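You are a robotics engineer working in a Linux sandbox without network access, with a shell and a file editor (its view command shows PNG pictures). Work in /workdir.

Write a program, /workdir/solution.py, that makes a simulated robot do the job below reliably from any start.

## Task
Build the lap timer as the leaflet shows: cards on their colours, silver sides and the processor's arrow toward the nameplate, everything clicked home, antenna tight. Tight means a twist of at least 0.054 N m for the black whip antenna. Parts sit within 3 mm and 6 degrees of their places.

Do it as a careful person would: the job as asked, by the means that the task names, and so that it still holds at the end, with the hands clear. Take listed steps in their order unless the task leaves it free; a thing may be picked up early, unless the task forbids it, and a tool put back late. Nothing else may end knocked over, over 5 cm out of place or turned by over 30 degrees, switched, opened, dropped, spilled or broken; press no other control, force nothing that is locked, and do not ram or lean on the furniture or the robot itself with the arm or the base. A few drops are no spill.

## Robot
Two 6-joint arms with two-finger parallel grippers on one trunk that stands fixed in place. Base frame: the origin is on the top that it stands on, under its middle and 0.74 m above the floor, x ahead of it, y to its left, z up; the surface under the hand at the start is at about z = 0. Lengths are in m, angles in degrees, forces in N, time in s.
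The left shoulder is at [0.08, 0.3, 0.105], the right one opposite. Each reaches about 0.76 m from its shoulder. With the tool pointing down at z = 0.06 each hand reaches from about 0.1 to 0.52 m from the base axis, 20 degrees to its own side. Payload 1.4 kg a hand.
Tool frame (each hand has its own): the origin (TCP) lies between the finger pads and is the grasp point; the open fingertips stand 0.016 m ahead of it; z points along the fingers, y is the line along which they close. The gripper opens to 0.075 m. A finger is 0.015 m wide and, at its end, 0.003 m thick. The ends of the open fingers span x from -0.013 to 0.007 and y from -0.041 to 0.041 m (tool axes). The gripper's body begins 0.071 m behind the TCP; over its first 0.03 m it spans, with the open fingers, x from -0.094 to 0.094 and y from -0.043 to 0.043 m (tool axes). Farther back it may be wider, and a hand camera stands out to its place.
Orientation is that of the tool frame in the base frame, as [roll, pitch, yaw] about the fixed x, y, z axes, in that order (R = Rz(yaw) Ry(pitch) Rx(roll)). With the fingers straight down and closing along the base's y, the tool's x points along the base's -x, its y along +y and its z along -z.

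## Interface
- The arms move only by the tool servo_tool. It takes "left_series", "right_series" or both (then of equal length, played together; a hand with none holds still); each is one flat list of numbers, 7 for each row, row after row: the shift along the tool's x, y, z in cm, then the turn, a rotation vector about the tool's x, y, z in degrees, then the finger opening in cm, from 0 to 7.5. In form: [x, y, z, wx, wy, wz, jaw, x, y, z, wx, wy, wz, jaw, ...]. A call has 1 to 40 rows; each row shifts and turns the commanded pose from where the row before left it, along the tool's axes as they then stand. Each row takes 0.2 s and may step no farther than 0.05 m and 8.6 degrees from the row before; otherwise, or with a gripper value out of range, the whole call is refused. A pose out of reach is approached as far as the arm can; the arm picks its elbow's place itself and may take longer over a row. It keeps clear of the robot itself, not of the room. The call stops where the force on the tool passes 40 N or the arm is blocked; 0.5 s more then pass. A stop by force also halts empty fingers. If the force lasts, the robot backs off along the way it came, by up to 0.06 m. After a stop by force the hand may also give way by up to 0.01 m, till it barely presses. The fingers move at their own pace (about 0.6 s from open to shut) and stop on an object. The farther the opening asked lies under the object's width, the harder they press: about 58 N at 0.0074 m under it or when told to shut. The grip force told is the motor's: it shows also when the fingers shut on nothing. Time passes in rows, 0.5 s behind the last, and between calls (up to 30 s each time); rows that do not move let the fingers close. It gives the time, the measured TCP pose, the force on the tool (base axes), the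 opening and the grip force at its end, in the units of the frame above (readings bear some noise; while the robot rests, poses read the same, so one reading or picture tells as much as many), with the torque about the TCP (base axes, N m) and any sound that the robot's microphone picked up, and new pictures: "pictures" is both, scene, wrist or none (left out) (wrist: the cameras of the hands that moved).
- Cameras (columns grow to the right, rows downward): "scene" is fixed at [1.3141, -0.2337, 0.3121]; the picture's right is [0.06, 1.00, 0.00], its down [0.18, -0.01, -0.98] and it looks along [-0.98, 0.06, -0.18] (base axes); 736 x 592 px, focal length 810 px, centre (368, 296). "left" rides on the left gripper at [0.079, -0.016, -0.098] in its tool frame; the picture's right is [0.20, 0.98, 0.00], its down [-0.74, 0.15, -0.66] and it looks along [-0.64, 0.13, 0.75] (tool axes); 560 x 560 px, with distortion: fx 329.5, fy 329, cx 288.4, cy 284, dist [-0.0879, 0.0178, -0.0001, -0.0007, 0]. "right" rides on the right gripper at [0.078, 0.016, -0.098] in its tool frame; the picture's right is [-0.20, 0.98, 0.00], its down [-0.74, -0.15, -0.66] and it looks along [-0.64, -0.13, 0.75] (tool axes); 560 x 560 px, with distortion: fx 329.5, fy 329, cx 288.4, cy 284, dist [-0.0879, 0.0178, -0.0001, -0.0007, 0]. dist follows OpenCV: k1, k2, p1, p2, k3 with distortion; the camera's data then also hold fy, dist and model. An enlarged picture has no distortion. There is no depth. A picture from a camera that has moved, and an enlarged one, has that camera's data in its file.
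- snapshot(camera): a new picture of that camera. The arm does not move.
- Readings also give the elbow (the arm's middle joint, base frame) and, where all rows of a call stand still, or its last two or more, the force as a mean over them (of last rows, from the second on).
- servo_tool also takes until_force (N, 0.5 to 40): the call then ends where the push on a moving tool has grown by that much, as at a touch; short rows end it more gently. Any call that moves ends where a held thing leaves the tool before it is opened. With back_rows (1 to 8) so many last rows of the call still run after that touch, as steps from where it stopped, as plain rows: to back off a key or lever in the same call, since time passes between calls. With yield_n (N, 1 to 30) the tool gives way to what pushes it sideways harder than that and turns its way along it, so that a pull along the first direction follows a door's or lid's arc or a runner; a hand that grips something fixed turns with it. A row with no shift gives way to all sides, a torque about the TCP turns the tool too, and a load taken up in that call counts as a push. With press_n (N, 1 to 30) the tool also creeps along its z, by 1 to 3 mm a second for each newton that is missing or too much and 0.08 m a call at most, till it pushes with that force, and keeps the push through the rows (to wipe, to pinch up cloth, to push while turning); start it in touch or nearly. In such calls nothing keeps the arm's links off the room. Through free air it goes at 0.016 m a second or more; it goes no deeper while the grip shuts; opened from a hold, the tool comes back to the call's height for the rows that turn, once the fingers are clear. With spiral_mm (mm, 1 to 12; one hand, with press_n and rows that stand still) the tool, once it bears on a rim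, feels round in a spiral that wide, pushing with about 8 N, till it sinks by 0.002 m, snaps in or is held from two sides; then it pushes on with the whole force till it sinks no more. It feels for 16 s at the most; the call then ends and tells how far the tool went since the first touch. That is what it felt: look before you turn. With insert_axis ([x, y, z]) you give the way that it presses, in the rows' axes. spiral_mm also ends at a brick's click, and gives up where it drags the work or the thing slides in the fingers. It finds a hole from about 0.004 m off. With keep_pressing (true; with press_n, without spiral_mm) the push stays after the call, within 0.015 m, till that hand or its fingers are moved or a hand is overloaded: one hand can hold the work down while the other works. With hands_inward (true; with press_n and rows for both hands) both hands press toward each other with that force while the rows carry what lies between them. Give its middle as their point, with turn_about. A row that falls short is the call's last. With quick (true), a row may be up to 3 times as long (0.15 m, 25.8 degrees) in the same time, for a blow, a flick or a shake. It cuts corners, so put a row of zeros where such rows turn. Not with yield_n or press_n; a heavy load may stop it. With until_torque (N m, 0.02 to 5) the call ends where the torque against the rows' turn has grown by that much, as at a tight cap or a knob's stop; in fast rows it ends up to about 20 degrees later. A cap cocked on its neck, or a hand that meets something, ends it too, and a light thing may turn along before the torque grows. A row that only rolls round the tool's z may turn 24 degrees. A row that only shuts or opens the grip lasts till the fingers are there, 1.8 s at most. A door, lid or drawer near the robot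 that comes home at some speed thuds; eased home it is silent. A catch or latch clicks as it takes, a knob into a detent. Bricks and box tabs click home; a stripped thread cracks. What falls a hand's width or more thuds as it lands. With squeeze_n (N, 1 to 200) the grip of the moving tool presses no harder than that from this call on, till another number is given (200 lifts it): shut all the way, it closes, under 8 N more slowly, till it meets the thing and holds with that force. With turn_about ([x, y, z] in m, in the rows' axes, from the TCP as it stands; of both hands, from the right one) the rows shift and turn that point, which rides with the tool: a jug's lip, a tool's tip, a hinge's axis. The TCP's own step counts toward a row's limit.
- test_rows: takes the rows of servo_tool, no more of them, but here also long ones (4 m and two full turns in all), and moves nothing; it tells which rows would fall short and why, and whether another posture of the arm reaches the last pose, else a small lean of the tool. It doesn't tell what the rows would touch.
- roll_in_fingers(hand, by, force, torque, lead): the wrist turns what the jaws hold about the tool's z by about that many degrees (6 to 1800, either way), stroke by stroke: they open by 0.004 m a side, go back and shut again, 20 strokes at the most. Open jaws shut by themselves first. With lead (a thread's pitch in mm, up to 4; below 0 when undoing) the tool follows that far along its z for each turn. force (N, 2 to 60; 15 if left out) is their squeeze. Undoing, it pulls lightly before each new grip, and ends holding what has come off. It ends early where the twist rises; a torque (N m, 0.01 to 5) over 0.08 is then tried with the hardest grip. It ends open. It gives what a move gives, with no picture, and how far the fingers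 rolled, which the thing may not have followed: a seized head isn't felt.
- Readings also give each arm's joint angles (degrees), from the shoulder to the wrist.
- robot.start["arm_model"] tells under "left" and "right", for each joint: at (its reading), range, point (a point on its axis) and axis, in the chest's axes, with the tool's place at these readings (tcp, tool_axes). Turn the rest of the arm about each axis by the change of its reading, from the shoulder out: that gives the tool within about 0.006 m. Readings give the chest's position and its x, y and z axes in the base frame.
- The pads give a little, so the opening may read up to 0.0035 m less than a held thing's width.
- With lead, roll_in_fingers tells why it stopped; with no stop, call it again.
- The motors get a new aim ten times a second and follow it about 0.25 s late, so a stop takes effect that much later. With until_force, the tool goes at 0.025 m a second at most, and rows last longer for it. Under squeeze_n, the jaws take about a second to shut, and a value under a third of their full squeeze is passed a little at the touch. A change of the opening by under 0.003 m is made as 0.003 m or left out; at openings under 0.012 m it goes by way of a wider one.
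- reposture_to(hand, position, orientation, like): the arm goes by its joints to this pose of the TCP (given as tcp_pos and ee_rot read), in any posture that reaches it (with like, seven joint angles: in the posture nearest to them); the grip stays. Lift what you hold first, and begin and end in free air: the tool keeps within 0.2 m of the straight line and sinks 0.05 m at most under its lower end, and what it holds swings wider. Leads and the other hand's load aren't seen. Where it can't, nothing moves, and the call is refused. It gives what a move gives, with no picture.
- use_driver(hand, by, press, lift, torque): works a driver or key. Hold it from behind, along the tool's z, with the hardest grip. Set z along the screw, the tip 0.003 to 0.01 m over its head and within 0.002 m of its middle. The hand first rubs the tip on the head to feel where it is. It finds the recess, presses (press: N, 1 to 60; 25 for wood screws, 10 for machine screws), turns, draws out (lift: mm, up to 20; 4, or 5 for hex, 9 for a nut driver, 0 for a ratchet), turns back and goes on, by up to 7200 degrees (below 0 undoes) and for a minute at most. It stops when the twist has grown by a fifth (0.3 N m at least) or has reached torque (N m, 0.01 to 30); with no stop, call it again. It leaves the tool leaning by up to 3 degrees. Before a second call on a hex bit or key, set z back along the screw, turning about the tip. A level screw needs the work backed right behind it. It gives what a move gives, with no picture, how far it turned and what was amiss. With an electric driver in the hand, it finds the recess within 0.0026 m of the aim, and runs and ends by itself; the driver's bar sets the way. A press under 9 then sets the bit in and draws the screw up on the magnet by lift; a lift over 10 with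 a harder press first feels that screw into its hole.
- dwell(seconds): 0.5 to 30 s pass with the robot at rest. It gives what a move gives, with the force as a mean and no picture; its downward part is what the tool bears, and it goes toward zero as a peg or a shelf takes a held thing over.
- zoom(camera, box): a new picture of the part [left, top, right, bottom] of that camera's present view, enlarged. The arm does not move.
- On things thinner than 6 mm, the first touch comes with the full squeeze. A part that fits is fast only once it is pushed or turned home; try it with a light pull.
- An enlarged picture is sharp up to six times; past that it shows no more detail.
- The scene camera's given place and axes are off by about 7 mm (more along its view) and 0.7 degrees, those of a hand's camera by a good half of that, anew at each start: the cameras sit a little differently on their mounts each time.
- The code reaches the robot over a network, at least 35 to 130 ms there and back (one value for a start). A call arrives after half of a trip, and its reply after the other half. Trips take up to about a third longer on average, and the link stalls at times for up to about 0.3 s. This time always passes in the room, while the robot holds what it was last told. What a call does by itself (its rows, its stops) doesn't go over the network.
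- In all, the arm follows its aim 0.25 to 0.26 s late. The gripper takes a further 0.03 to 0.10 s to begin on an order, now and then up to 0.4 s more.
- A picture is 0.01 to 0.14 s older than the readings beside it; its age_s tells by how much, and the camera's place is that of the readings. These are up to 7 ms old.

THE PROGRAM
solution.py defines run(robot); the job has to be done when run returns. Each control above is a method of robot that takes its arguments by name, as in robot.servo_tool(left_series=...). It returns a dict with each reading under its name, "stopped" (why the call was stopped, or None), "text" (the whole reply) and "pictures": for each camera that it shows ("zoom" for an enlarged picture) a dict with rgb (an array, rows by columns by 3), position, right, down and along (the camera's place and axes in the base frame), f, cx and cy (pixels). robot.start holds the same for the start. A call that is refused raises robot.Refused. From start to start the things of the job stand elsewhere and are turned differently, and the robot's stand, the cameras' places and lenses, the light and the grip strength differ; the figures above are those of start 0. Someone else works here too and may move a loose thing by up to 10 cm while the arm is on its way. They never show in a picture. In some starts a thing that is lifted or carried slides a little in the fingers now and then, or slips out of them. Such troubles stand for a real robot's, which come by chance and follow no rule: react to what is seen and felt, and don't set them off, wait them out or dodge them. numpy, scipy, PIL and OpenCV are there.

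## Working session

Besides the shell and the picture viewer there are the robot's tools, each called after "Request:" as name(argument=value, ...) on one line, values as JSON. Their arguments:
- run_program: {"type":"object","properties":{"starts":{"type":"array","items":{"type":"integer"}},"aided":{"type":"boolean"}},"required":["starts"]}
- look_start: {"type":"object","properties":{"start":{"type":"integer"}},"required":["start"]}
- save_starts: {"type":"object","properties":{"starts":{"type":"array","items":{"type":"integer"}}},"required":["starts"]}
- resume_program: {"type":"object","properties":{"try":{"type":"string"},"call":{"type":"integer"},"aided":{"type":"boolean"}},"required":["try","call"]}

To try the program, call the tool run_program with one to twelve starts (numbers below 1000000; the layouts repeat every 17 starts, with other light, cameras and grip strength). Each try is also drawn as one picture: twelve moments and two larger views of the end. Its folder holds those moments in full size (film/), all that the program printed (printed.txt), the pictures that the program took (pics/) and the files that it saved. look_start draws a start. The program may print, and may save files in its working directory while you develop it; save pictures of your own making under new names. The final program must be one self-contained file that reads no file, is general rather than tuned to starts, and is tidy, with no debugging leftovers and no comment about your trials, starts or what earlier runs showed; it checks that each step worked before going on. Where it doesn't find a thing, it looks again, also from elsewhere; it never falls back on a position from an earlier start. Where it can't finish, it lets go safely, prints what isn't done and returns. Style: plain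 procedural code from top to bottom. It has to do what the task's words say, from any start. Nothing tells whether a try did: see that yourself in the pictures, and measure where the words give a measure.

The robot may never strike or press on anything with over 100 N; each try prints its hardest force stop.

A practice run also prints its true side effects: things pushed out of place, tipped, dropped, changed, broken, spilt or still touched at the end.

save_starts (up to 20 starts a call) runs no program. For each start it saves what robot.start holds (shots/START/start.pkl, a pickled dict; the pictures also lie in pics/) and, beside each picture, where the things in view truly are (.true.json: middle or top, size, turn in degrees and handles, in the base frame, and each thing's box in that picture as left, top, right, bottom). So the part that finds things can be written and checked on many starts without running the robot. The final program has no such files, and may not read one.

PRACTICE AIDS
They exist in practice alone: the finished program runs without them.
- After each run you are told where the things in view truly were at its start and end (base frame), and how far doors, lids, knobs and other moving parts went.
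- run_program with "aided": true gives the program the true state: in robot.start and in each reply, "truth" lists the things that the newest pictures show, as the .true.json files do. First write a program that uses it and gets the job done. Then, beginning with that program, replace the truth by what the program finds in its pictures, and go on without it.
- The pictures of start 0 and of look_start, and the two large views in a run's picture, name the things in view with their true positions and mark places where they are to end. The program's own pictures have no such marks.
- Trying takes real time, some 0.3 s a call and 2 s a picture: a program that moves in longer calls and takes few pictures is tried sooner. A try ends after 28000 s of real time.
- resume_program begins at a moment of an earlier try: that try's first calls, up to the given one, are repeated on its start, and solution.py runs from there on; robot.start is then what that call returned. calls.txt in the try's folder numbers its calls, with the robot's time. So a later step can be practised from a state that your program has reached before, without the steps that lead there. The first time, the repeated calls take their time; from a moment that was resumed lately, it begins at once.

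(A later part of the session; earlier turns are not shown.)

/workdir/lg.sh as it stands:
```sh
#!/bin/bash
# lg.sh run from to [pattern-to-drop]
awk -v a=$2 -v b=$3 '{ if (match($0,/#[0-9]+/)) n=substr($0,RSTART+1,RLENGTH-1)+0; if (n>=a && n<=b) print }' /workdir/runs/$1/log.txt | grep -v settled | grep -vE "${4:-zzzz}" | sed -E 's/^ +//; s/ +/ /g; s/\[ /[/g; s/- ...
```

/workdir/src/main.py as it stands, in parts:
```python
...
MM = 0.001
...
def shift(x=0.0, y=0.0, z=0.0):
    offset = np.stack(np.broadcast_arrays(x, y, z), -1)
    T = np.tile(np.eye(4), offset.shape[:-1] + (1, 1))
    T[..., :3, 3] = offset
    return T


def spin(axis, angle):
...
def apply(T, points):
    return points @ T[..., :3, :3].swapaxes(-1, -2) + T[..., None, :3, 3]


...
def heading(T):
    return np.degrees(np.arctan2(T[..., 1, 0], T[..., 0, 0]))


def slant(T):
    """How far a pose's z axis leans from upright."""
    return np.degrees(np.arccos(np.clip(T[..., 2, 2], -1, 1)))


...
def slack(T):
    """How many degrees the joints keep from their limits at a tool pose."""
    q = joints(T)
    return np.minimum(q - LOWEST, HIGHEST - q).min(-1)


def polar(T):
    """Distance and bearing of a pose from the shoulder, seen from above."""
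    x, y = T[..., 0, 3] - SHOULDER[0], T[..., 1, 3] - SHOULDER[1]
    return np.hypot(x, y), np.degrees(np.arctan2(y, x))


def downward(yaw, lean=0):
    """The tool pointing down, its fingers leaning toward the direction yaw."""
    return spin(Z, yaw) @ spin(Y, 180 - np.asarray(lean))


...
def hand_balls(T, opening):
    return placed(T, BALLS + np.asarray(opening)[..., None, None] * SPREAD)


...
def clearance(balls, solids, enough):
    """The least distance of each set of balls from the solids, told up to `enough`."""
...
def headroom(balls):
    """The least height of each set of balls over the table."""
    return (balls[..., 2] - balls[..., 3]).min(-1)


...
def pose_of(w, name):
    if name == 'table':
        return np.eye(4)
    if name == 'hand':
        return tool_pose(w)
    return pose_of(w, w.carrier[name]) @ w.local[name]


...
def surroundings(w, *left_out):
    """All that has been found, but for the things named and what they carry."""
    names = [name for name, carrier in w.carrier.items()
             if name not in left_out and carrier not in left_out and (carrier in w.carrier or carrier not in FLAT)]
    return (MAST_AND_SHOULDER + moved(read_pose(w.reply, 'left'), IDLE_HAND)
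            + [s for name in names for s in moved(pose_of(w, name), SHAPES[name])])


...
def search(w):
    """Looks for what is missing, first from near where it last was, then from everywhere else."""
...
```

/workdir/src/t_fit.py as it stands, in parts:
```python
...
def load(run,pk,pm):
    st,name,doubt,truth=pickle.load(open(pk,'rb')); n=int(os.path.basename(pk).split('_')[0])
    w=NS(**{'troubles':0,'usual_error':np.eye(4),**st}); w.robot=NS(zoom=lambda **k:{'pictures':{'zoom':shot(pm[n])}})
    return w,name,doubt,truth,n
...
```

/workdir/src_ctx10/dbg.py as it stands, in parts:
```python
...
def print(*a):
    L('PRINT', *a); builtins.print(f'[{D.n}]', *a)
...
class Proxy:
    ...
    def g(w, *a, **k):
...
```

```bash
cd /workdir; ./lg.sh 036_start89 340 472 'look base d1' | cut -c1-175
```

```text
#340 t376 5r [14.5 -0.4 11.1 -0.4 -0.6 0 ] j0 -> (533,-201,80 h-168 s121) g55.4 F[-0.1 0.2 -0.3] Mz0.00 sl55 
#341 t378 10r [21.3 0.2 13 -0.2 0.2 -0.1] j0 -> (537,-200,62 h-167 s119) g55.4 F[-1.1 0.7 0.8] Mz-0.07 sl53 
#342 t380 3r [-6.5 -0.2 -3.6 0 0 0 ] j0 -> (537,-200,62 h-167 s119) g55.4 F[0.2 0.2 -1 ] Mz-0.03 sl53 
>let_go 
#343 t381 1r [0 0 0 0 0 0] j69 -> (537,-200,63 h-168 s119) g69.5 F[0.4 0.2 -1.1] Mz0.00 sl53 
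#344 t382 4r [0.4 -0.2 -18 0 0 0 ] j69 -> (525,-203,77 h-168 s118) g69.5 F[2.1 -0.1 -1.4] Mz0.00 sl50 
#345 t383 3r [-10.3 -0.3 -17.7 0 0 0 ] j69 -> (514,-205,95 h-168 s118) g69.5 F[0.2 -0.5 -0.2] Mz0.02 sl50 
#346 look cover d5 dr1.00 q 0.77 OK [0.9 -4.7 -3.2 0.5 0.8 0.1] | err [1.7 1.3 0 ] yaw -179.6 tilt 0.0/0
>move_part ('cover', True) @346
>plan_move cover 
grasp [0 2.6 71.7] lean 15 z[0 -2.6 -9.7] w55 -> base (-23,0,16 h0 s0)
>grip cover 
>travel (527,-197,115 h-170 s165) 
#347 t384 2r [-41 -0.9 -22.3 0 -6 0.2] j71 -> (512,-206,139 h-168 s113) g72.4 F[0.1 0.1 -1.9] Mz0.01 sl50 
#348 t388 16r [-2.6 3.7 12.2 -0.6 47.8 -1.2] j71 -> (521,-201,158 h-168 s160) g72.4 F[-2.2 -0.4 -3 ] Mz-0.04 sl8 
#349 t389 2r [13.1 1.5 50 -0.1 6.6 -0.3] j71 -> (524,-199,108 h-168 s167) g72.4 F[-0.7 -0.6 -0.1] Mz0.03 sl7 
#350 t390 2r [0 -1.6 1.5 0 0 0.1] j71 -> (524,-201,105 h-168 s167) g72.4 F[-8.9 -0.8 -2.4] Mz-0.07 sl8 
#351 look cover d5 dr1.00 q 0.84 OK [-1.8 -1.8 8.2 1.3 0.2 0 ] | err [3 0.9 0 ] yaw -179.6 tilt 0.0/0
#352 t392 3r [-6.4 -0.5 14.4 0.2 1.1 -0.2] j71 -> (536,-199,97 h-168 s167) g72.4 F[5.4 1.3 2 ] Mz-0.01 sl-0 
#353 look cover d1 dr0.66 q 0.83 OK [0.1 0.8 0.1 0.5 0 0 ] | err [3 0.9 0 ] yaw -179.6 tilt 0.0/0
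>close_in cover 
#354 t394 5r [1.1 0.4 24.8 0.1 1.1 -0.3] j71 -> (538,-198,71 h-168 s169) g72.4 F[-0.7 -0.4 0 ] Mz-0.01 sl7 
#355 look cover d1 dr0.52 q 0.83 OK [1.7 -0.1 0.2 -0.5 -0.1 0.2] | err [2.9 1 0 ] yaw -179.5 tilt 0.0/0
#356 t395 1r [0 0 0 0 0 0] j0 -> (538,-199,70 h-168 s169) g55.4 F[3.3 1.2 2.3] Mz0.02 sl7 
>lift cover 
#357 t397 5r [-3.2 -0.4 -15.7 0 0 0 ] j0 -> (537,-199,80 h-168 s169) g55.4 F[3.1 0.3 -0.1] Mz0.00 sl-6 
#358 t398 3r [-2.8 -0.4 -14.7 0 0 0 ] j0 -> (536,-199,78 h-168 s170) g55.4 F[-1.1 -0.3 -0.7] Mz0.00 sl-7 
#359 look cover d2 dr0.39 q 0.80 0.81 0.78 0.81 OK [-1.2 0.2 -0.4 -0.4 0 0 ] | inbase est [239.5 48.1 42.6] true [235.2 57.8 42 ] yaw 81.9/-97.0 tilt 1.0/1
>plan_move cover 
grasp [-0.2 3.5 70.3] lean 14 z[0 -2.4 -9.7] w55 -> base (-23,0,16 h0 s0)
>put cover 
>travel (304,-323,143 h109 s166) 
#360 t399 2r [-10 -1.3 -47.9 0 -6 0.2] j0 -> (536,-198,127 h-168 s163) g55.4 F[7.1 0.9 1 ] Mz0.06 sl-2 
#361 t403 17r [135.7 -217 -77.5 18.6 0.1 80.4] j0 -> (296,-324,165 h109 s164) g55.4 F[2.2 -0.1 1.4] Mz0.06 sl10 
#362 t404 2r [3.8 6.2 23.1 5.4 2 -1 ] j0 -> (302,-325,143 h110 s166) g55.4 F[-4.6 -1.3 -4.4] Mz-0.02 sl10 
#363 t405 2r [0.6 0.7 1.1 0.1 0 -0.4] j0 -> (303,-324,141 h110 s166) g55.4 F[-0.6 -1 -1.2] Mz0.04 sl10 
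#364 look base d5 dr1.00 q 0.76 OK [0.9 -2.9 0.3 -1.1 -0.6 0 ] | err [0.3 3.2 -0.1] yaw 1.6 tilt 0.0/0
#365 look cover d2 dr0.15 q 0.75 0.75 0.75 0.70 OK [0 0 0 0 0 0] | inbase est [-21.9 1 107.6] true [-22.2 2.6 108 ] yaw -0.3/-180.0 tilt 1.3/0
#366 t407 4r [5 -0.1 21.5 -0.5 -1.2 -0.1] j0 -> (303,-326,118 h110 s165) g55.4 F[0.6 -0.9 -0.8] Mz0.03 sl16 
#367 look cover d2 dr0.15 q 0.73 0.73 0.73 0.67 OK [0 0 0 0 0 0] | inbase est [-22.4 -0.7 84 ] true [-22.8 0.7 84 ] yaw -0.1/-180.0 tilt 0.5/1
#368 t409 4r [4.8 0.1 15.3 -0.4 -0.2 0.1] j0 -> (303,-325,103 h110 s165) g55.4 F[1.7 -0.1 -1.5] Mz0.03 sl20 
#369 look cover d2 dr0.15 q 0.65 0.65 0.63 0.62 OK [0 0 0 0 0 0] | inbase est [-22.1 -0.2 68.7] true [-22.8 0.7 69 ] yaw 0.1/-180.0 tilt 0.1/1
#370 t411 2r [1.6 -0.6 5.5 0.1 0.1 0.1] j0 -> (301,-325,96 h110 s165) g55.4 F[1.3 0.6 -0.3] Mz0.01 sl21 
#371 look cover d2 dr0.15 q 0.70 0.70 0.77 0.57 OK [0 0 0 0 0 0] | inbase est [-23.6 0.2 62.8] true [-24.7 1.3 63 ] yaw 0.1/-180.0 tilt 0.1/1
#372 t413 2r [0 0.5 0.7 -0.1 0 0.1] j0 -> (302,-325,95 h110 s165) g55.4 F[0.3 0.3 -0.5] Mz0.01 sl21 
#373 look cover d2 dr0.15 q 0.70 0.70 0.77 0.56 OK [0 0 0 0 0 0] | inbase est [-23.2 0.1 61.7] true [-23.7 1 62 ] yaw 0.1/-180.0 tilt 0.0/1
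#374 t416 4r [1.9 0.7 7.4 0 0 0.1] j0 -> (302,-325,89 h110 s165) g55.4 F[1.1 0 -0.8] Mz0.00 sl23 
#375 look cover d2 dr0.15 q 0.71 0.71 0.76 0.59 OK [0 0 0 0 0 0] | inbase est [-22.8 0 55.1] true [-23.7 1 55 ] yaw 0.0/-180.0 tilt 0.2/1
>press_home cover 
#376 t419 8r [0 0 0 0 0 0] j0 {'press_n': 4} -> (302,-325,86 h110 s165) g55.4 F[-0.4 -1.2 3.9] Mz-0.06 sl24 
#377 t422 8r [0 0 0 0 0 0] j0 {'press_n': 10} -> (301,-326,86 h110 s165) g55.4 F[4.5 0.9 10.9] Mz-0.19 sl25 
#378 t424 8r [0 0 0 0 0 0] j0 {'press_n': 16} -> (302,-326,86 h110 s164) g55.4 F[3.1 0.5 15.2] Mz-0.15 sl25 
#379 t426 8r [0 0 0 0 0 0] j0 {'press_n': 22} -> (301,-327,85 h110 s164) g55.4 F[2.8 1 21.5] Mz-0.25 sl26 
#380 t428 8r [0 0 0 0 0 0] j0 {'press_n': 26} -> (301,-326,85 h110 s164) g55.4 F[0.2 0.9 25.9] Mz-0.25 sl26 
#381 t430 8r [0 0 0 0 0 0] j0 {'press_n': 29} -> (299,-327,82 h110 s164) g55.4 F[1.3 0.3 29 ] Mz-0.36 sl26 
#382 t432 8r [0 0 0 0 0 0] j0 {'press_n': 30} -> (299,-327,82 h110 s164) g55.4 F[1.3 1.5 29.6] Mz-0.43 sl26 
#383 t435 8r [0 0 0 0 0 0] j0 {'press_n': 30} -> (299,-327,82 h110 s164) g55.4 F[2.4 1.9 30.5] Mz-0.48 sl26 
#384 t437 8r [0 0 0 0 0 0] j0 {'press_n': 1} -> (302,-327,85 h110 s164) g55.4 F[-1.2 0.5 5.2] Mz-0.05 sl25 
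PRINT cover: the cover has not clicked
>back_off 
#385 t438 5r [-5.5 -0.6 -19.2 0 0 0 ] j0 -> (301,-327,96 h110 s164) g55.4 F[-1.1 1.1 -1.3] Mz0.01 sl22 
>move_part ('cover', True) @385
>plan_move cover 
grasp [-0.2 3.5 70.3] lean 14 z[0 -2.4 -9.7] w55 -> base (-23,0,16 h0 s0)
>put cover 
>travel (304,-323,143 h109 s166) 
#386 t440 3r [-10.4 -0.4 -43.9 0.3 0.7 0 ] j0 -> (302,-325,141 h110 s165) g55.4 F[-3 0 -3.6] Mz-0.01 sl11 
#387 t441 2r [0.4 0.4 -0.2 0 -0.2 -0.2] j0 -> (303,-325,141 h110 s165) g55.4 F[-0.6 -0.8 -2.4] Mz0.02 sl11 
#388 look base d5 dr0.53 q 0.74 0.74 OK [0.2 0.3 0 0 0 -0.1] | err [0.3 3.3 -0.1] yaw 1.6 tilt 0.0/0
#389 look cover d2 dr0.15 q 0.76 0.72 0.71 0.62 OK [-0.6 3.2 0.1 2.2 0.4 0.1] | inbase est [-22.2 1.4 107.3] true [-23.5 1.9 107 ] yaw 0.0/-180.0 tilt 2.4/2
#390 t443 4r [5.8 0.1 21 -0.4 -2.4 0.3] j0 -> (302,-324,120 h110 s163) g55.4 F[1.5 -0.8 0.6] Mz0.02 sl16 
#391 look cover d2 dr0.15 q 0.75 0.75 0.75 0.68 OK [0 0 0 0 0 0] | inbase est [-22.8 1.7 86.4] true [-23.5 1.9 87 ] yaw 0.2/-179.0 tilt 0.4/0
#392 t445 4r [3.9 0.6 18 0 -0.4 0.3] j0 -> (302,-325,102 h110 s163) g55.4 F[4.2 -0.8 0.1] Mz0.05 sl21 
#393 look cover d2 dr0.15 q 0.65 0.65 0.63 0.62 OK [0 0 0 0 0 0] | inbase est [-23.7 0.6 67.9] true [-24.7 1.3 68 ] yaw -0.3/-180.0 tilt 0.1/1
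#394 t447 2r [0.8 0.8 4.8 -0.1 0.1 -0.3] j0 -> (303,-326,97 h110 s163) g55.4 F[-2 -0.4 -1.4] Mz0.01 sl22 
#395 look cover d2 dr0.15 q 0.64 0.64 0.71 0.55 OK [0 0 0 0 0 0] | inbase est [-22.2 -0.1 64 ] true [-22.8 0.7 64 ] yaw 0.0/-180.0 tilt 0.3/1
#396 t449 2r [0.6 -0.7 1.8 0.1 0.2 0 ] j0 -> (303,-326,96 h110 s163) g55.4 F[0.8 0.3 -0.6] Mz-0.03 sl22 
#397 look cover d2 dr0.15 q 0.69 0.69 0.63 0.57 OK [0 0 0 0 0 0] | inbase est [-22.1 -0.3 62.2] true [-22.8 0.7 63 ] yaw 0.0/-180.0 tilt 0.2/1
#398 t451 2r [0.5 -0.8 1.1 0.1 0.2 0 ] j0 -> (302,-327,94 h110 s163) g55.4 F[0.6 0.2 -0.6] Mz-0.01 sl22 
#399 look cover d2 dr0.15 q 0.64 0.64 0.69 0.55 OK [0 0 0 0 0 0] | inbase est [-22.8 -0.2 60.9] true [-23.7 1 61 ] yaw 0.0/-179.0 tilt 0.1/1
#400 t453 4r [2.2 0 6.5 -0.1 0.1 0 ] j0 -> (302,-326,88 h110 s163) g55.4 F[0 -0.5 -0.1] Mz0.01 sl24 
#401 look cover d2 dr0.15 q 0.69 0.69 0.76 0.57 OK [0 0 0 0 0 0] | inbase est [-23.3 0.1 54.6] true [-23.7 1 55 ] yaw 0.0/-180.0 tilt 0.1/1
>press_home cover 
#402 t456 8r [0 0 0 0 0 0] j0 {'press_n': 4} -> (302,-326,86 h110 s163) g55.4 F[2.4 -0.2 5.3] Mz-0.04 sl25 
#403 t458 8r [0 0 0 0 0 0] j0 {'press_n': 10} -> (302,-326,85 h110 s163) g55.4 F[2.5 0 10.3] Mz-0.08 sl25 
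#404 t460 8r [0 0 0 0 0 0] j0 {'press_n': 16} -> (301,-327,86 h110 s163) g55.4 F[3.6 -0.1 17.1] Mz-0.15 sl26 
#405 t463 8r [0 0 0 0 0 0] j0 {'press_n': 22} -> (301,-327,85 h110 s163) g55.4 F[4.4 1.5 21.7] Mz-0.19 sl26 
#406 t465 8r [0 0 0 0 0 0] j0 {'press_n': 26} -> (301,-327,85 h110 s162) g55.4 F[2.1 2.5 26.2] Mz-0.33 sl26 
#407 t467 8r [0 0 0 0 0 0] j0 {'press_n': 29} -> (299,-328,82 h110 s163) g55.4 F[3.3 2.4 29.2] Mz-0.38 sl27 
#408 t469 8r [0 0 0 0 0 0] j0 {'press_n': 30} -> (299,-328,82 h110 s162) g55.4 F[1.5 2.9 30.8] Mz-0.45 sl27 
#409 t471 8r [0 0 0 0 0 0] j0 {'press_n': 30} -> (299,-328,82 h110 s162) g55.6 F[2.6 2.8 30.1] Mz-0.47 sl27 
#410 t474 8r [0 0 0 0 0 0] j0 {'press_n': 1} -> (302,-328,85 h110 s162) g55.4 F[-3.6 1.2 5.5] Mz-0.14 sl26 
PRINT cover: the cover has not clicked
>back_off 
#411 t475 5r [-6 -0.6 -19.1 0 0 0 ] j0 -> (301,-328,96 h110 s163) g55.4 F[-1.3 0.2 -1.8] Mz-0.01 sl22 
>move_part ('cover', False) @411
>plan_move cover 
grasp [-0.1 3 70.2] lean 16 z[0 -2.8 -9.6] w55 -> table (519,-148,0 h77 s0)
>put cover 
>travel (516,-148,100 h167 s164) 
#412 t477 4r [-15 -1.9 -48.2 -11.3 -5.3 3.7] j0 -> (296,-326,144 h106 s156) g55.4 F[2.5 0.2 -0.3] Mz0.05 sl22 
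#413 t480 12r [-23 169.4 -118.6 -25 -1.4 -52.6] j0 -> (372,-203,287 h164 s147) g55.4 F[-4.5 -3.5 -8.5] Mz0.03 sl9 
#414 t483 13r [-40 74.8 231.5 8.9 17.3 -3.8] j0 -> (521,-147,104 h169 s164) g55.4 F[6.4 2.9 0.2] Mz-0.01 sl4 
#415 t484 2r [5.1 -4 3.7 0.2 0.7 0.2] j0 -> (515,-149,92 h169 s165) g55.4 F[0.2 0.6 -2.1] Mz-0.02 sl6 
#416 look cover d2 dr1.00 q 0.85 0.84 0.84 0.82 OK [-0.1 1.3 -0.4 1.7 0.2 0.1] | inbase est [235.5 102.6 57.3] true [231 112.4 56 ] yaw 58.8/-120.0 tilt 3.0/2
#417 t486 4r [2.7 -1.2 12.2 -0.6 -2.9 0.5] j0 -> (516,-150,81 h168 s163) g55.4 F[3.8 1.1 0 ] Mz-0.02 sl17 
#418 t488 8r [6.6 0.2 18.3 0.4 0 -0.2] j0 -> (514,-151,71 h168 s162) g55.4 F[3.5 0.7 1.6] Mz-0.03 sl22 
#419 t489 3r [-2.8 -0.2 -8.7 0 0 0 ] j0 -> (515,-151,75 h168 s162) g55.4 F[-1.7 -1.6 -3.3] Mz0.01 sl21 
>let_go 
#420 t490 1r [0 0 0 0 0 0] j69 -> (517,-150,78 h168 s162) g69.5 F[1.7 0.3 0.8] Mz-0.04 sl20 
#421 t492 4r [0.3 -0.8 -18 0 0 0 ] j69 -> (511,-151,90 h168 s163) g69.5 F[0.5 -1 -0.2] Mz0.03 sl17 
#422 t493 3r [-3.4 -0.9 -23.4 0 0 0 ] j69 -> (507,-150,117 h168 s162) g69.5 F[9.5 1.9 2.7] Mz0.03 sl11 
#423 look cover d5 dr1.00 q 0.84 OK [1.9 -2.8 0.9 1.3 -0.4 -3.2] | err [0.2 1.8 0 ] yaw -178.6 tilt 0.0/0
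>move_part ('cover', True) @423
>plan_move cover 
grasp [-3.8 0 71.2] lean 22 z[3.8 0 -9.2] w13 -> base (-23,0,16 h0 s0)
>grip cover 
>travel (516,-168,113 h-106 s158) 
#424 t494 2r [-12.3 -2.6 -45.7 -3 -5.1 1.1] j29 -> (504,-152,163 h167 s157) g29.6 F[-9.4 -3.2 -5.7] Mz0.04 sl11 
#425 t498 15r [-1 -34.3 5.5 -25.2 -1.9 -85.2] j29 -> (516,-169,162 h-102 s156) g29.6 F[0.7 0.4 0.4] Mz-0.11 sl2 
#426 t499 2r [20.2 -1 47.4 -6 2.8 2 ] j29 -> (518,-169,114 h-104 s159) g29.6 F[-11.1 -2.8 -3.5] Mz-0.02 sl0 
#427 t500 2r [1.9 -2.8 2.4 0 0.1 0.4] j29 -> (520,-172,110 h-104 s159) g29.6 F[-1.3 0.7 0.6] Mz-0.03 sl1 
#428 look cover d5 dr1.00 q 0.73 0.73 OK [-0.8 -1.2 0.2 -0.8 0.2 -1.6] | err [0.2 1.6 0 ] yaw 179.9 tilt 0.0/0
#429 t501 3r [-2.6 1.2 21.7 1.5 0.3 1.1] j29 -> (524,-164,84 h-106 s160) g29.6 F[3.2 0.3 0.7] Mz0.01 sl9 
#430 look cover d1 dr0.74 q 0.67 0.67 OK [1.4 2 0 0 -0.2 0.3] | err [0.2 1.7 0 ] yaw -180.0 tilt 0.0/0
>close_in cover 
#431 t503 4r [-5.2 4.2 16.7 0.6 -0.1 -0.6] j29 -> (521,-152,72 h-106 s160) g29.6 F[1.1 0.2 0.7] Mz0.04 sl14 
#432 look cover d1 dr0.52 q 0.64 0.63 0.64 0.63 0.63 0.65 0.63 OK [0 -0.3 -0.2 -0.1 -0.1 -0.1] | err [0.2 1.7 0 ] yaw 180.0 tilt 0.0/0
#433 t504 2r [0.8 -0.8 2.6 0.4 0 -0.2] j29 -> (522,-153,70 h-105 s160) g29.6 F[2.7 -0.3 2.1] Mz0.02 sl16 
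#434 look cover d1 dr0.33 q 0.66 0.66 OK [0.3 0.1 -0.5 -0.1 0 0.1] | err [0.1 1.8 0 ] yaw -180.0 tilt 0.0/0
#435 t505 1r [0 0 0 0 0 0] j0 -> (522,-153,70 h-105 s160) g13.4 F[1.6 -0.7 0 ] Mz-0.01 sl16 
>lift cover 
#436 t507 5r [-5.6 0.1 -15 0 0 0 ] j0 -> (522,-153,84 h-105 s160) g13.4 F[-2.8 -0.9 -2.7] Mz0.04 sl11 
#437 t508 3r [-5.1 0.1 -14.1 0 0 0 ] j0 -> (521,-153,100 h-105 s160) g13.4 F[-5.8 -1.7 -3.8] Mz-0.01 sl6 
#438 look cover d2 dr0.34 q 0.79 0.79 0.78 0.70 OK [-0.2 0.6 0 -0.1 0 0.1] | inbase est [237.7 99.7 65.4] true [235.8 107.8 65 ] yaw 54.5/-124.0 tilt 0.5/0
>plan_move cover 
grasp [-4.3 -0.3 71.8] lean 22 z[3.8 0 -9.2] w13 -> base (-23,0,16 h0 s0)
>put cover 
>travel (301,-328,144 h-161 s158) 
#439 t513 18r [246.8 56.4 -170.6 24.1 -3.4 49.7] j0 -> (296,-327,164 h-158 s155) g13.4 F[3.3 -2.1 2.8] Mz0.08 sl24 
#440 t514 2r [3.3 -5.2 21.8 -2.1 4.8 1.3] j0 -> (302,-330,144 h-160 s159) g13.4 F[0.2 -0.7 1.9] Mz0.02 sl25 
#441 t515 2r [-0.3 -0.5 1.5 -0.3 0.5 -0.2] j0 -> (304,-331,142 h-160 s160) g13.4 F[-1.7 0.8 -2.7] Mz-0.06 sl25 
#442 look base d5 dr1.00 q 0.82 OK [-2.6 -1.2 -1.9 -0.1 0.1 -1.1] | err [0.4 2.3 -0.1] yaw 1.0 tilt 0.0/0
#443 look cover d2 dr0.15 q 0.80 0.80 0.80 0.80 OK [0 0 0 0 0 0] | inbase est [-19.6 -0.5 108.1] true [-20.2 -1.1 109 ] yaw 0.8/-179.0 tilt 0.3/0
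#444 t517 4r [10.9 1 19.9 0.6 -0.2 0.6] j0 -> (302,-332,120 h-160 s160) g13.4 F[1.8 -0.3 -1.3] Mz0.03 sl30 
#445 look cover d2 dr0.15 q 0.75 0.75 0.77 0.76 OK [0 0 0 0 0 0] | inbase est [-22.5 -0.9 86.5] true [-23.4 -1.2 87 ] yaw 0.1/-179.0 tilt 0.1/0
#446 t519 4r [6.8 1.2 17.1 0.1 -0.1 0.1] j0 -> (300,-331,101 h-161 s160) g13.4 F[1.7 -0.3 -1.1] Mz0.04 sl34 
#447 look cover d2 dr0.15 q 0.67 0.68 0.63 0.48 OK [0 0 0 0 0 0] | inbase est [-24.7 0.2 67.5] true [-25 0.3 68 ] yaw 0.0/-179.0 tilt 0.1/0
#448 t521 2r [0 -0.1 4.7 0.1 -0.1 0 ] j0 -> (302,-331,98 h-160 s160) g13.4 F[-0.6 -0.5 -1.1] Mz0.07 sl35 
#449 look cover d2 dr0.15 q 0.63 0.65 0.72 0.38 OK [0 0 0 0 0 0] | inbase est [-22.2 -0.9 64.5] true [-22.4 -1.5 65 ] yaw -0.0/-179.0 tilt 0.4/0
#450 t523 2r [1.3 0.9 2.1 -0.1 0.4 0 ] j0 -> (301,-331,96 h-161 s160) g13.4 F[0.4 -0.1 -0.3] Mz0.03 sl35 
#451 look cover d2 dr0.15 q 0.64 0.68 0.66 0.47 OK [0 0 0 0 0 0] | inbase est [-22.9 -0.6 62.1] true [-23.4 -1.2 63 ] yaw -0.1/-179.0 tilt 0.3/0
#452 t524 2r [0.3 0.6 1 -0.1 0.3 -0.1] j0 -> (301,-331,95 h-160 s160) g13.4 F[0 -0.1 -0.2] Mz0.01 sl35 
#453 look cover d2 dr0.15 q 0.63 0.71 0.64 0.47 OK [-0.5 -0.3 0.6 0 0.6 0.1] | inbase est [-23.6 -0.6 62 ] true [-24.3 -0.9 62 ] yaw 0.0/-179.0 tilt 0.3/0
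#454 t526 2r [-0.1 0.6 1 0 -0.3 0 ] j0 -> (301,-331,94 h-160 s160) g13.4 F[0 -1 0.5] Mz0.06 sl36 
#455 look cover d2 dr0.15 q 0.69 0.69 0.65 0.43 OK [0 0 0 0 0 0] | inbase est [-22.9 -0.9 61.1] true [-23.4 -1.2 61 ] yaw 0.0/-179.0 tilt 0.3/0
#456 t528 2r [0.2 0.8 0 -0.1 -0.2 0.1] j0 -> (300,-330,92 h-161 s160) g13.4 F[1.4 0.3 0.8] Mz-0.05 sl36 
#457 look cover d2 dr0.15 q 0.60 0.60 0.64 0.39 OK [0 0 0 0 0 0] | inbase est [-23.9 1.3 58.9] true [-23.7 1 59 ] yaw 0.2/-179.0 tilt 0.3/0
#458 t530 2r [-1.4 -1.3 -1.8 0.1 -0.3 0.1] j0 -> (300,-330,92 h-161 s160) g13.4 F[-1 0.4 -2.3] Mz-0.02 sl36 
#459 look cover d2 dr0.15 q 0.59 0.59 0.58 0.38 OK [0 0 0 0 0 0] | inbase est [-23.5 1.1 59.4] true [-23.7 1 60 ] yaw 0.2/-179.0 tilt 0.3/0
#460 t532 2r [-0.9 -1.1 -1.4 0.1 -0.3 0.2] j0 -> (301,-331,94 h-161 s160) g13.4 F[-0.8 0.8 -2.4] Mz0.00 sl36 
#461 look cover d2 dr0.15 q 0.68 0.68 0.66 0.42 OK [0 0 0 0 0 0] | inbase est [-22.6 -0.4 60.6] true [-23.1 -0.3 61 ] yaw -0.2/-180.0 tilt 0.2/1
#462 t534 4r [2.5 0.4 6 -0.3 0.1 -0.1] j0 -> (302,-332,92 h-161 s159) g13.4 F[0.7 0.4 -1.4] Mz-0.02 sl37 
#463 look cover d2 dr0.15 q 0.65 0.65 0.65 0.38 OK [0 0 0 0 0 0] | inbase est [-21.6 -1.3 58.8] true [-21.5 -1.8 59 ] yaw -0.2/-180.0 tilt 0.5/1
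>press_home cover 
#464 t537 8r [0 0 0 0 0 0] j0 {'press_n': 4} -> (301,-332,85 h-161 s159) g13.4 F[3.3 1.2 7.3] Mz-0.01 sl38 
#465 t540 8r [0 0 0 0 0 0] j0 {'press_n': 10} -> (302,-332,84 h-161 s159) g13.4 F[-0.6 0.2 11 ] Mz0.02 sl39 
#466 t542 8r [0 0 0 0 0 0] j0 {'press_n': 16} -> (302,-331,83 h-161 s158) g13.4 F[-2.7 0.7 16.6] Mz0.06 sl40 snap 
#467 t544 8r [0 0 0 0 0 0] j0 {'press_n': 1} -> (302,-331,83 h-161 s158) g13.4 F[-6.5 1.7 4.6] Mz0.01 sl40 
>let_go 
#468 t545 1r [0 0 0 0 0 0] j27 -> (303,-333,83 h-161 s158) g27.5 F[-3.9 0.4 5.4] Mz0.03 sl40 
#469 t546 4r [0.9 -0.1 -18 0 0 0 ] j27 -> (297,-334,90 h-161 s159) g27.5 F[0.5 0.5 -0.4] Mz-0.02 sl37 
#470 t547 3r [-3.7 -0.2 -23.2 0 0 0 ] j27 -> (292,-337,113 h-161 s159) g27.5 F[0.5 0.4 -0.8] Mz-0.04 sl31 
>confirm ('cover',) @470
#471 look base d5 dr0.39 q 0.65 0.65 OK [0 0.1 -0.1 -0.1 0 -0.1] | err [-0.4 2.6 -0.1] yaw 0.9 tilt 0.0/0
#472 look cover d2 dr0.15 q 0.66 0.66 OK [0.5 -0.1 0 0 0.3 -0.1] | inbase est [-22.7 0 50.6] true [-23.1 -0.3 51 ] yaw -0.1/-180.0 tilt 0.4/0
PRINT The cover is home.
>move_part ('log stick', True) @472
>plan_move log stick 
grasp [-1.3 0 48.9] lean 8 z[1.3 0 -9.9] w9 -> base (81,-26,18 h0 s0)
>grip log stick 
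>travel (318,-12,101 h169 s172) 
```

```bash
cd /workdir; cat > st_press.py <<'E'
import re,glob,sys,collections
S=collections.defaultdict(list)
for f in sorted(glob.glob(sys.argv[1]+'/log.txt')):
    L=open(f).read().split('\n'); g=None
    for i,l in enumerate(L):
        m=re.search(r'grasp \[(.*?)\] lean (\d+) z\[(.*?)\] w(\d+) -> base',l)
        if m: g=m
        m=re.search(r'>press_home (.*?) *$',l)
        if m:
            r='early'
            for k in L[i+1:i+10]:
                p=re.search(r"'press_n': (\d+)",k)
                if not p: break
                if 'snap' in k: r=p[1]; break
                if p[1]=='1': break
                r='FAIL:'+f.split('/')[1][:3]+'_'+f.split('start')[1].split('/')[0]+f'l{g[2]}'
            S[m[1].split()[-1],g[4]].append(r)
for k in sorted(S): print(k,len(S[k]),dict(sorted(collections.Counter(S[k]).items(),key=lambda x:(len(x[0]),x[0]))))
E
python3 st_press.py 'runs/03[0-9]_*'; ./lg.sh 036_start91 283 345 'look base d1|^#[0-9]+ t' | cut -c1-175
```

```text
#283 t321 3r [-5 -0.6 -23 0 0 0 ] j49 -> (373,-267,77 h89 s157) g48.6 F[-1.3 0.3 -1.6] Mz0.01 sl14 
>confirm ('processor',) @283
#284 look base d5 dr0.39 q 0.82 OK [-0.3 -0.1 -0.3 -0.1 0.7 0 ] | err [-3.6 -3.4 -0.1] yaw 0.5 tilt 0.0/0
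#285 look processor d2 dr0.15 q 0.84 OK [0.8 0.1 -0.6 -0.1 0.3 0.2] | inbase est [26.2 0 33.7] true [26 -0.1 34 ] yaw 0.2/0.0 tilt 0.3/0
PRINT The processor is home.
>move_part ('cover', True) @285
>pull_cover 
PRINT cover: the cover is out of reach
>back_off 
>let_go 
#286 t323 1r [0 0 0 0 0 0] j63 -> (373,-267,77 h89 s157) g62.7 F[-0.4 -0.1 0 ] Mz-0.02 sl15 
#287 t324 4r [-0.2 -0.6 -18 0 0 0 ] j63 -> (373,-260,93 h90 s157) g62.7 F[-0.3 -1.1 -0.3] Mz0.03 sl10 
#288 t326 3r [-4.9 -0.7 -23 0 0 0 ] j63 -> (373,-256,116 h90 s157) g62.7 F[-0.9 -1.2 -1.4] Mz0.00 sl5 
>move_part ('cover', True) @288
>pull_cover 
PRINT cover: the cover is out of reach
>back_off 
>let_go 
#289 t327 1r [0 0 0 0 0 0] j75 -> (373,-255,118 h90 s157) g74.9 F[-0.3 -0.1 -0.8] Mz0.02 sl4 
#290 t328 4r [-0.2 -0.4 -18 -1.4 0.2 0.6] j75 -> (373,-248,131 h89 s157) g74.9 F[0 -0.2 0.2] Mz0.05 sl2 
#291 t329 3r [-4.8 0 -23.2 -4.1 0.9 1.7] j75 -> (373,-244,153 h87 s158) g74.9 F[0.1 -1.1 -0.8] Mz0.03 sl2 
>move_part ('cover', True) @291
>pull_cover 
PRINT cover: the cover is out of reach
>back_off 
>move_part ('cover', True) @291
>pull_cover 
PRINT cover: the cover is out of reach
>back_off 
>search @291
>travel (386,-148,300 h-155 s135) 
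#292 t334 18r [-13.7 75.5 -133.2 -46.5 -7.2 -106.9] j0 -> (387,-150,298 h-156 s136) g0.0 F[-0.4 -0.2 -1.6] Mz-0.06 sl23 
#293 t335 2r [-0.9 0 1.5 -0.8 -0.2 -0.3] j0 -> (388,-147,301 h-156 s136) g0.0 F[-4.1 0.9 -5.8] Mz-0.08 sl24 
#294 look leaflet d4 dr1.00 q 0.74 0.74 OK [2.6 -2.5 2.5 0.1 -0.2 -0.2] | err [-7.4 1.5 -0.5] yaw 0.6 tilt 0.0/0
#296 find cover q 0.92 0.38 0.92 0.26 FOUND (758,61,0 h-4 s0) | err [-1.3 5.8 0 ] yaw -179.0 tilt 0.0/0
>move_part ('cover', True) @296
>pull_cover 
>travel (688,25,98 h117 s118) 
#297 t340 15r [-68.3 19.3 392.3 -11.3 -9.5 88.9] j0 -> (692,24,98 h117 s120) g0.0 F[-7 -2.6 -1 ] Mz-0.02 sl21 
#298 t340 2r [-0.6 0.6 1.4 -0.1 -0.1 0.3] j0 -> (695,25,99 h116 s119) g0.0 F[-4.2 -1.6 -0.4] Mz0.00 sl19 
#299 look cover d5 dr1.00 q 0.89 OK [1.9 -5 0 0.4 -0.7 -0.1] | err [-1 3.7 0 ] yaw -178.9 tilt 0.0/0
#300 t342 5r [-3.7 -14.1 33.5 -0.5 -0.3 0.3] j0 -> (718,33,75 h116 s118) g0.0 F[0.5 0.2 1.5] Mz0.00 sl0 
#301 look cover d5 dr0.75 q 0.89 OK [0.1 -0.2 0 0.1 -0.2 0 ] | err [-1.1 3.5 0 ] yaw -178.9 tilt 0.0/0
#302 t344 4r [-1.1 -12.1 4.9 0.3 -0.1 0.2] j0 -> (717,32,62 h116 s118) g0.0 F[2.2 0.6 0.7] Mz0.02 sl6 
#303 t353 40r [-3 -15.4 -61.3 0.7 -0.1 -0.1] j0 -> (663,1,76 h116 s120) g0.0 F[1 -0.2 -0.6] Mz0.00 sl30 
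#304 look cover d20 dr0.82 q 0.30 0.87 OK [20 12.9 -0.4 0 0.1 0 ] | err [-1.8 4.1 0 ] yaw -178.9 tilt 0.0/0
>move_part ('cover', True) @304
>pull_cover 
>travel (672,15,102 h117 s124) 
#305 t354 2r [0.4 59.6 -33.5 -6 -0.2 -0.3] j0 -> (663,0,147 h116 s114) g0.0 F[5.7 3.4 -1.7] Mz0.01 sl30 
#306 t355 4r [2.7 -32.7 40.1 10.7 0.1 0.1] j0 -> (680,9,106 h116 s124) g0.0 F[2.6 0.5 0.8] Mz-0.03 sl22 
#307 t356 2r [2.2 -4.8 3.7 0.5 0.3 -0.3] j0 -> (680,11,100 h116 s125) g0.0 F[-3.6 -1.8 -0.1] Mz-0.03 sl21 
#308 look cover d5 dr1.00 q 0.90 OK [-2.6 2.3 0.6 -0.1 0.1 0.2] | err [-2.7 5 0 ] yaw -178.9 tilt 0.0/0
#309 t358 5r [5 -10 35.5 0.1 0.4 -0.3] j0 -> (699,26,72 h116 s124) g0.0 F[-3 -1.5 0 ] Mz0.00 sl4 
#310 look cover d5 dr0.76 q 0.87 OK [0.2 -0.4 0.1 0.1 -0.1 -0.1] | err [-2.6 4.8 0 ] yaw -178.9 tilt 0.0/0
#311 t360 3r [-0.5 -6.6 4.3 0.1 0 0.1] j0 -> (699,26,63 h116 s125) g0.0 F[-0.2 -0.4 0.7] Mz-0.02 sl6 
#312 t368 39r [-2.9 -20.8 -58 0 -0.2 0 ] j0 -> (646,0,80 h116 s125) g0.0 F[7.6 1.7 -1.4] Mz0.02 sl30 
#313 look cover d20 dr0.76 q 0.90 OK [17.6 9.6 0 0.1 0 -0.2] | err [-2.7 2.5 0 ] yaw -179.1 tilt 0.0/0
>move_part ('cover', True) @313
>pull_cover 
>travel (652,5,102 h117 s124) 
#314 t370 2r [-1.6 22.7 -1.2 -0.8 0 0.4] j0 -> (657,3,113 h116 s123) g0.0 F[-6.5 -2.4 -1.1] Mz-0.03 sl31 
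#315 t371 3r [-0.7 -9.8 7.5 1.2 0 0.4] j0 -> (658,3,96 h116 s125) g0.0 F[0.9 -0.2 0.6] Mz-0.01 sl30 
#316 look cover d5 dr0.72 q 0.91 OK [0.2 -0.7 -0.4 -0.1 0.1 -0.1] | err [-2.6 2.2 0 ] yaw -179.2 tilt 0.0/0
#317 t372 4r [0.8 -5.6 34.8 -0.4 0.1 -0.1] j0 -> (680,14,72 h116 s125) g0.0 F[-3.8 -2.1 0.6] Mz0.02 sl25 
#318 look cover d5 dr0.58 q 0.88 OK [-0.8 1.1 0.1 0.1 -0.1 0.1] | err [-3.1 2.9 0 ] yaw -179.1 tilt 0.0/0
#319 t374 3r [1.8 -7.3 5.4 -0.2 0.1 -0.1] j0 -> (680,15,65 h116 s124) g0.0 F[0.9 -0.4 1.6] Mz0.02 sl26 
#320 t382 38r [-1.8 -23 -57.7 0.3 -0.2 -0.2] j0 -> (625,-10,78 h116 s125) g0.0 F[2.3 0.9 -1.1] Mz0.01 sl30 
#321 look cover d20 dr0.66 q 0.72 0.86 OK [13.9 10.1 -0.2 0.1 -0.1 -0.6] | err [-3.4 3.4 0 ] yaw -178.7 tilt 0.0/0
>move_part ('cover', True) @321
>pull_cover 
>travel (632,-4,102 h117 s124) 
#322 t383 2r [0 25.7 -1 -0.9 0.1 -0.3] j0 -> (640,-5,110 h116 s124) g0.0 F[-5.1 -2.6 -0.7] Mz0.02 sl30 
#323 t384 2r [-0.2 -8.8 4.6 0.8 -0.1 -0.2] j0 -> (638,-6,100 h116 s124) g0.0 F[-3.7 -1.8 -0.8] Mz0.02 sl30 
#324 look cover d5 dr0.62 q 0.89 OK [0 -0.4 -0.6 -0.3 0.2 0 ] | err [-3.3 3.3 0 ] yaw -178.7 tilt 0.0/0
#325 t386 5r [1.6 -9.6 37.7 0.4 0.1 0 ] j0 -> (660,5,68 h116 s125) g0.0 F[-3.7 -1.5 0.3] Mz-0.07 sl30 
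#326 look cover d5 dr0.54 q 0.86 OK [-0.7 0.7 0.3 0.2 -0.1 0.1] | err [-3.8 3.8 0 ] yaw -178.6 tilt 0.0/0
#327 t387 3r [2.3 -3.4 3.2 -0.3 0 0 ] j0 -> (661,8,66 h116 s124) g0.0 F[11 3.7 0.9] Mz0.08 sl30 
#328 t396 38r [-1.6 -24.1 -57.2 0.2 0 0.1] j0 -> (607,-19,76 h116 s126) g0.0 F[-5.4 -2.3 -2.2] Mz0.00 sl30 
#329 look cover d20 dr0.62 q 0.88 OK [13.5 7.7 -0.2 0.1 -0.1 -1.2] | err [-3.5 1.7 0 ] yaw -178.8 tilt 0.0/0
>move_part ('cover', True) @329
>pull_cover 
>travel (607,-16,102 h117 s124) 
#330 t397 1r [-1.3 22.5 -6.2 -1.3 0 0 ] j0 -> (614,-18,99 h116 s124) g0.0 F[1.9 1.6 -3.5] Mz-0.07 sl30 
#331 t398 2r [-0.7 1 0.7 0.1 -0.1 0 ] j0 -> (615,-17,101 h116 s124) g0.0 F[-0.4 -0.2 -1.2] Mz-0.02 sl30 
#332 look cover d5 dr0.50 q 0.89 OK [0.8 -1.1 -0.2 -0.2 0.1 0 ] | err [-2.9 1 0 ] yaw -178.7 tilt 0.0/0
#333 t400 5r [-0.7 -10.8 37.8 0.4 -0.1 0.1] j0 -> (637,-7,76 h116 s124) g0.0 F[-2.7 -0.7 0.3] Mz0.02 sl30 
#334 look cover d5 dr0.44 q 0.86 OK [-0.1 0.2 0 0.1 0 0 ] | err [-3 1.1 0 ] yaw -178.7 tilt 0.0/0
#335 t401 4r [0.6 -10.7 8.2 0.4 -0.1 0.1] j0 -> (638,-6,68 h116 s124) g0.0 F[-2.1 -1.3 0 ] Mz-0.01 sl30 
#336 t410 38r [-2 -25.4 -55.9 0.4 -0.1 0.1] j0 -> (583,-34,78 h116 s125) g0.0 F[0.7 1 -1.6] Mz0.06 sl30 
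#337 look cover d20 dr0.58 q 0.24 0.88 OK [16.5 13.3 -0.1 0 -0.1 -0.4] | err [-5.1 2.1 0 ] yaw -179.2 tilt 0.0/0
>move_part ('cover', True) @337
>plan_move cover 
grasp [-8.7 0 67 ] lean 60 z[8.7 0 -5 ] w13 -> table (455,-25,0 h-13 s0)
>grip cover 
>travel (605,13,90 h174 s120) 
#338 t411 2r [0 48.9 -33.4 -6 -0.2 -0.4] j29 -> (583,-34,139 h116 s120) g29.1 F[-1.4 -1.1 -3.9] Mz0.03 sl30 
#339 t414 11r [4.9 37.7 25 15.4 -22.2 -69.7] j29 -> (612,5,158 h163 s115) g29.1 F[-8.7 -6.7 -4.4] Mz-0.07 sl27 
#340 t415 2r [62.3 0.2 29.8 2.2 4.9 -4.2] j29 -> (611,9,90 h173 s120) g29.1 F[-10.7 -8.4 -1.8] Mz-0.03 sl26 
#341 t416 2r [0.9 0.5 0.8 -0.1 0 0.1] j29 -> (612,10,90 h172 s120) g29.1 F[-4.9 -3.5 0.3] Mz-0.02 sl26 
#342 look cover d5 dr1.00 q 0.70 0.70 OK [0.4 1.2 0.3 -1 0.5 0 ] | err [-4.7 3 0 ] yaw -179.2 tilt 0.0/0
PRINT cover: the cover needs another grasp
>back_off 
>let_go 
#343 t417 1r [0 0 0 0 0 0] j29 -> (612,10,91 h172 s120) g29.1 F[0 -1.9 0.6] Mz0.04 sl26 
#344 t418 4r [0.2 -0.4 -18 0 0 0 ] j29 -> (596,13,91 h173 s120) g29.1 F[3.5 1.3 0.1] Mz0.03 sl31 
#345 t420 3r [-10.2 -0.4 -18.1 0 0 0 ] j29 -> (587,14,109 h173 s120) g29.1 F[1.5 1.6 1.1] Mz0.04 sl31 
>move_part ('cover', True) @345
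>pull_cover 
>travel (588,-24,102 h118 s124) Traceback (most recent call last):
  File "/workdir/st_press.py", line 16, in <module>
    r='FAIL:'+f.split('/')[1][:3]+'_'+f.split('start')[1].split('/')[0]+f'l{g[2]}'
                                                                            ~^^^
TypeError: 'NoneType' object is not subscriptable
```

```bash
cd /workdir; sed -i "s/f'l{g\[2\]}'/f'l{g and g[2]}'/; s/g\[4\]\]/g and g[4] or '']/" st_press.py; python3 st_press.py 'runs/03[0-9]_*'; grep -E 'find cover|look cover' runs/036_start91/log.txt | head -4; cd src; python3 - <<'E'
import pickle,numpy as np,main as m
from main import *
np.set_printoptions(precision=3,suppress=True,linewidth=200)
for n in (285,296):
    st,names,truth=pickle.load(open(f'../runs/036_start91/s{n}.pkl','rb')); w=SimpleNamespace(**st)
    cover=pose_of(w,'cover'); print(cover[:3,3],heading(cover),slant(cover),polar(cover),truth['clear cover']['centre'])
    outward = shift(*cover[:2, 3], 0.051) @ spin(Z, polar(cover)[1])
    P=[(near,lean,roll) for near in np.arange(0.018, 0.06, 0.004) for lean in range(56, 75, 3) for roll in (90, -90)]
    options = np.array([outward @ shift(-near) @ downward(0, lean) @ spin(Z, roll) @ shift(z=-0.016) for near,lean,roll in P])
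    tips = apply(inv(cover) @ options, np.array([(0, 0, 0.016)]))[:, 0]
    balls = hand_balls(shift(z=0.007) @ options, 0)
    f1 = (np.abs(tips[:, :2]) < (0.068, 0.037)).all(1) & (np.abs(tips[:, :2]) > (0.039, 0.018)).any(1)
    f2= (clearance(balls, surroundings(w), 0.01) > MM) ; f3= (headroom(balls) > 0.008)
    s=slack(options); print(f1.sum(),f2.sum(),f3.sum(),(f1&f2&f3).sum())
    for i in np.argsort(-np.where(f1&f2&f3,s,-99))[:3]: print(P[i],s[i])
    print('max near/lean',np.array(P)[f1].max(0),np.array(P)[f1&f2&f3].max(0))
E
```

```text
('card', '28') 20 {'10': 4, '16': 7, '22': 6, 'FAIL:034_64l8': 1, 'FAIL:034_81l6': 1, 'FAIL:034_81l9': 1}
('card', '8') 169 {'10': 91, '16': 74, '22': 3, 'FAIL:036_73l8': 1}
('cover', '13') 43 {'1': 2, '16': 13, '22': 24, '26': 1, '27': 1, '30': 1, 'FAIL:032_52l15': 1}
('cover', '55') 6 {'22': 2, '26': 1, '29': 1, 'FAIL:036_89l14': 2}
('processor', '') 1 {'16': 1}
('processor', '30') 27 {'16': 9, '22': 18}
('processor', '36') 20 {'16': 7, '22': 12, 'FAIL:032_52l22': 1}
('stick', '18') 3 {'16': 2, '22': 1}
('stick', '9') 42 {'16': 27, '22': 14, '26': 1}
  #39 find cover q 0.14 0.40 0.28 0.26 0.34 0.16 0.20 0.07 0.18 0.04 0.03 0.10 
  #44 find cover q 0.88 0.55 0.55 0.51 FOUND (739,55,5 h-1 s4) | err [-17.6  -1.2   5.4] yaw -176.0 tilt 3.5/0
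  #296 find cover q 0.92 0.38 0.92 0.26 FOUND (758,61,0 h-4 s0) | err [-1.3  5.8  0. ] yaw -179.0 tilt 0.0/0
    #299 look cover d5 dr1.00 q 0.89 OK [ 1.9 -5.   0.   0.4 -0.7 -0.1] | err [-1.   3.7  0. ] yaw -178.9 tilt 0.0/0
[0.739 0.055 0.005] -0.9758962913555302 3.503280240503601 (np.float64(0.7663971239472658), np.float64(27.56430899389476)) [0.759, 0.055, 0.035]
70 0 154 0
(np.float64(0.018), 56, 90) -12.23
(np.float64(0.018), 56, -90) -12.23
(np.float64(0.018), 59, 90) -12.23Traceback (most recent call last):
  File "<stdin>", line 16, in <module>
    return umr_maximum(a, axis, None, out, keepdims, initial, where)
ValueError: zero-size array to reduction operation maximum which has no identity
```

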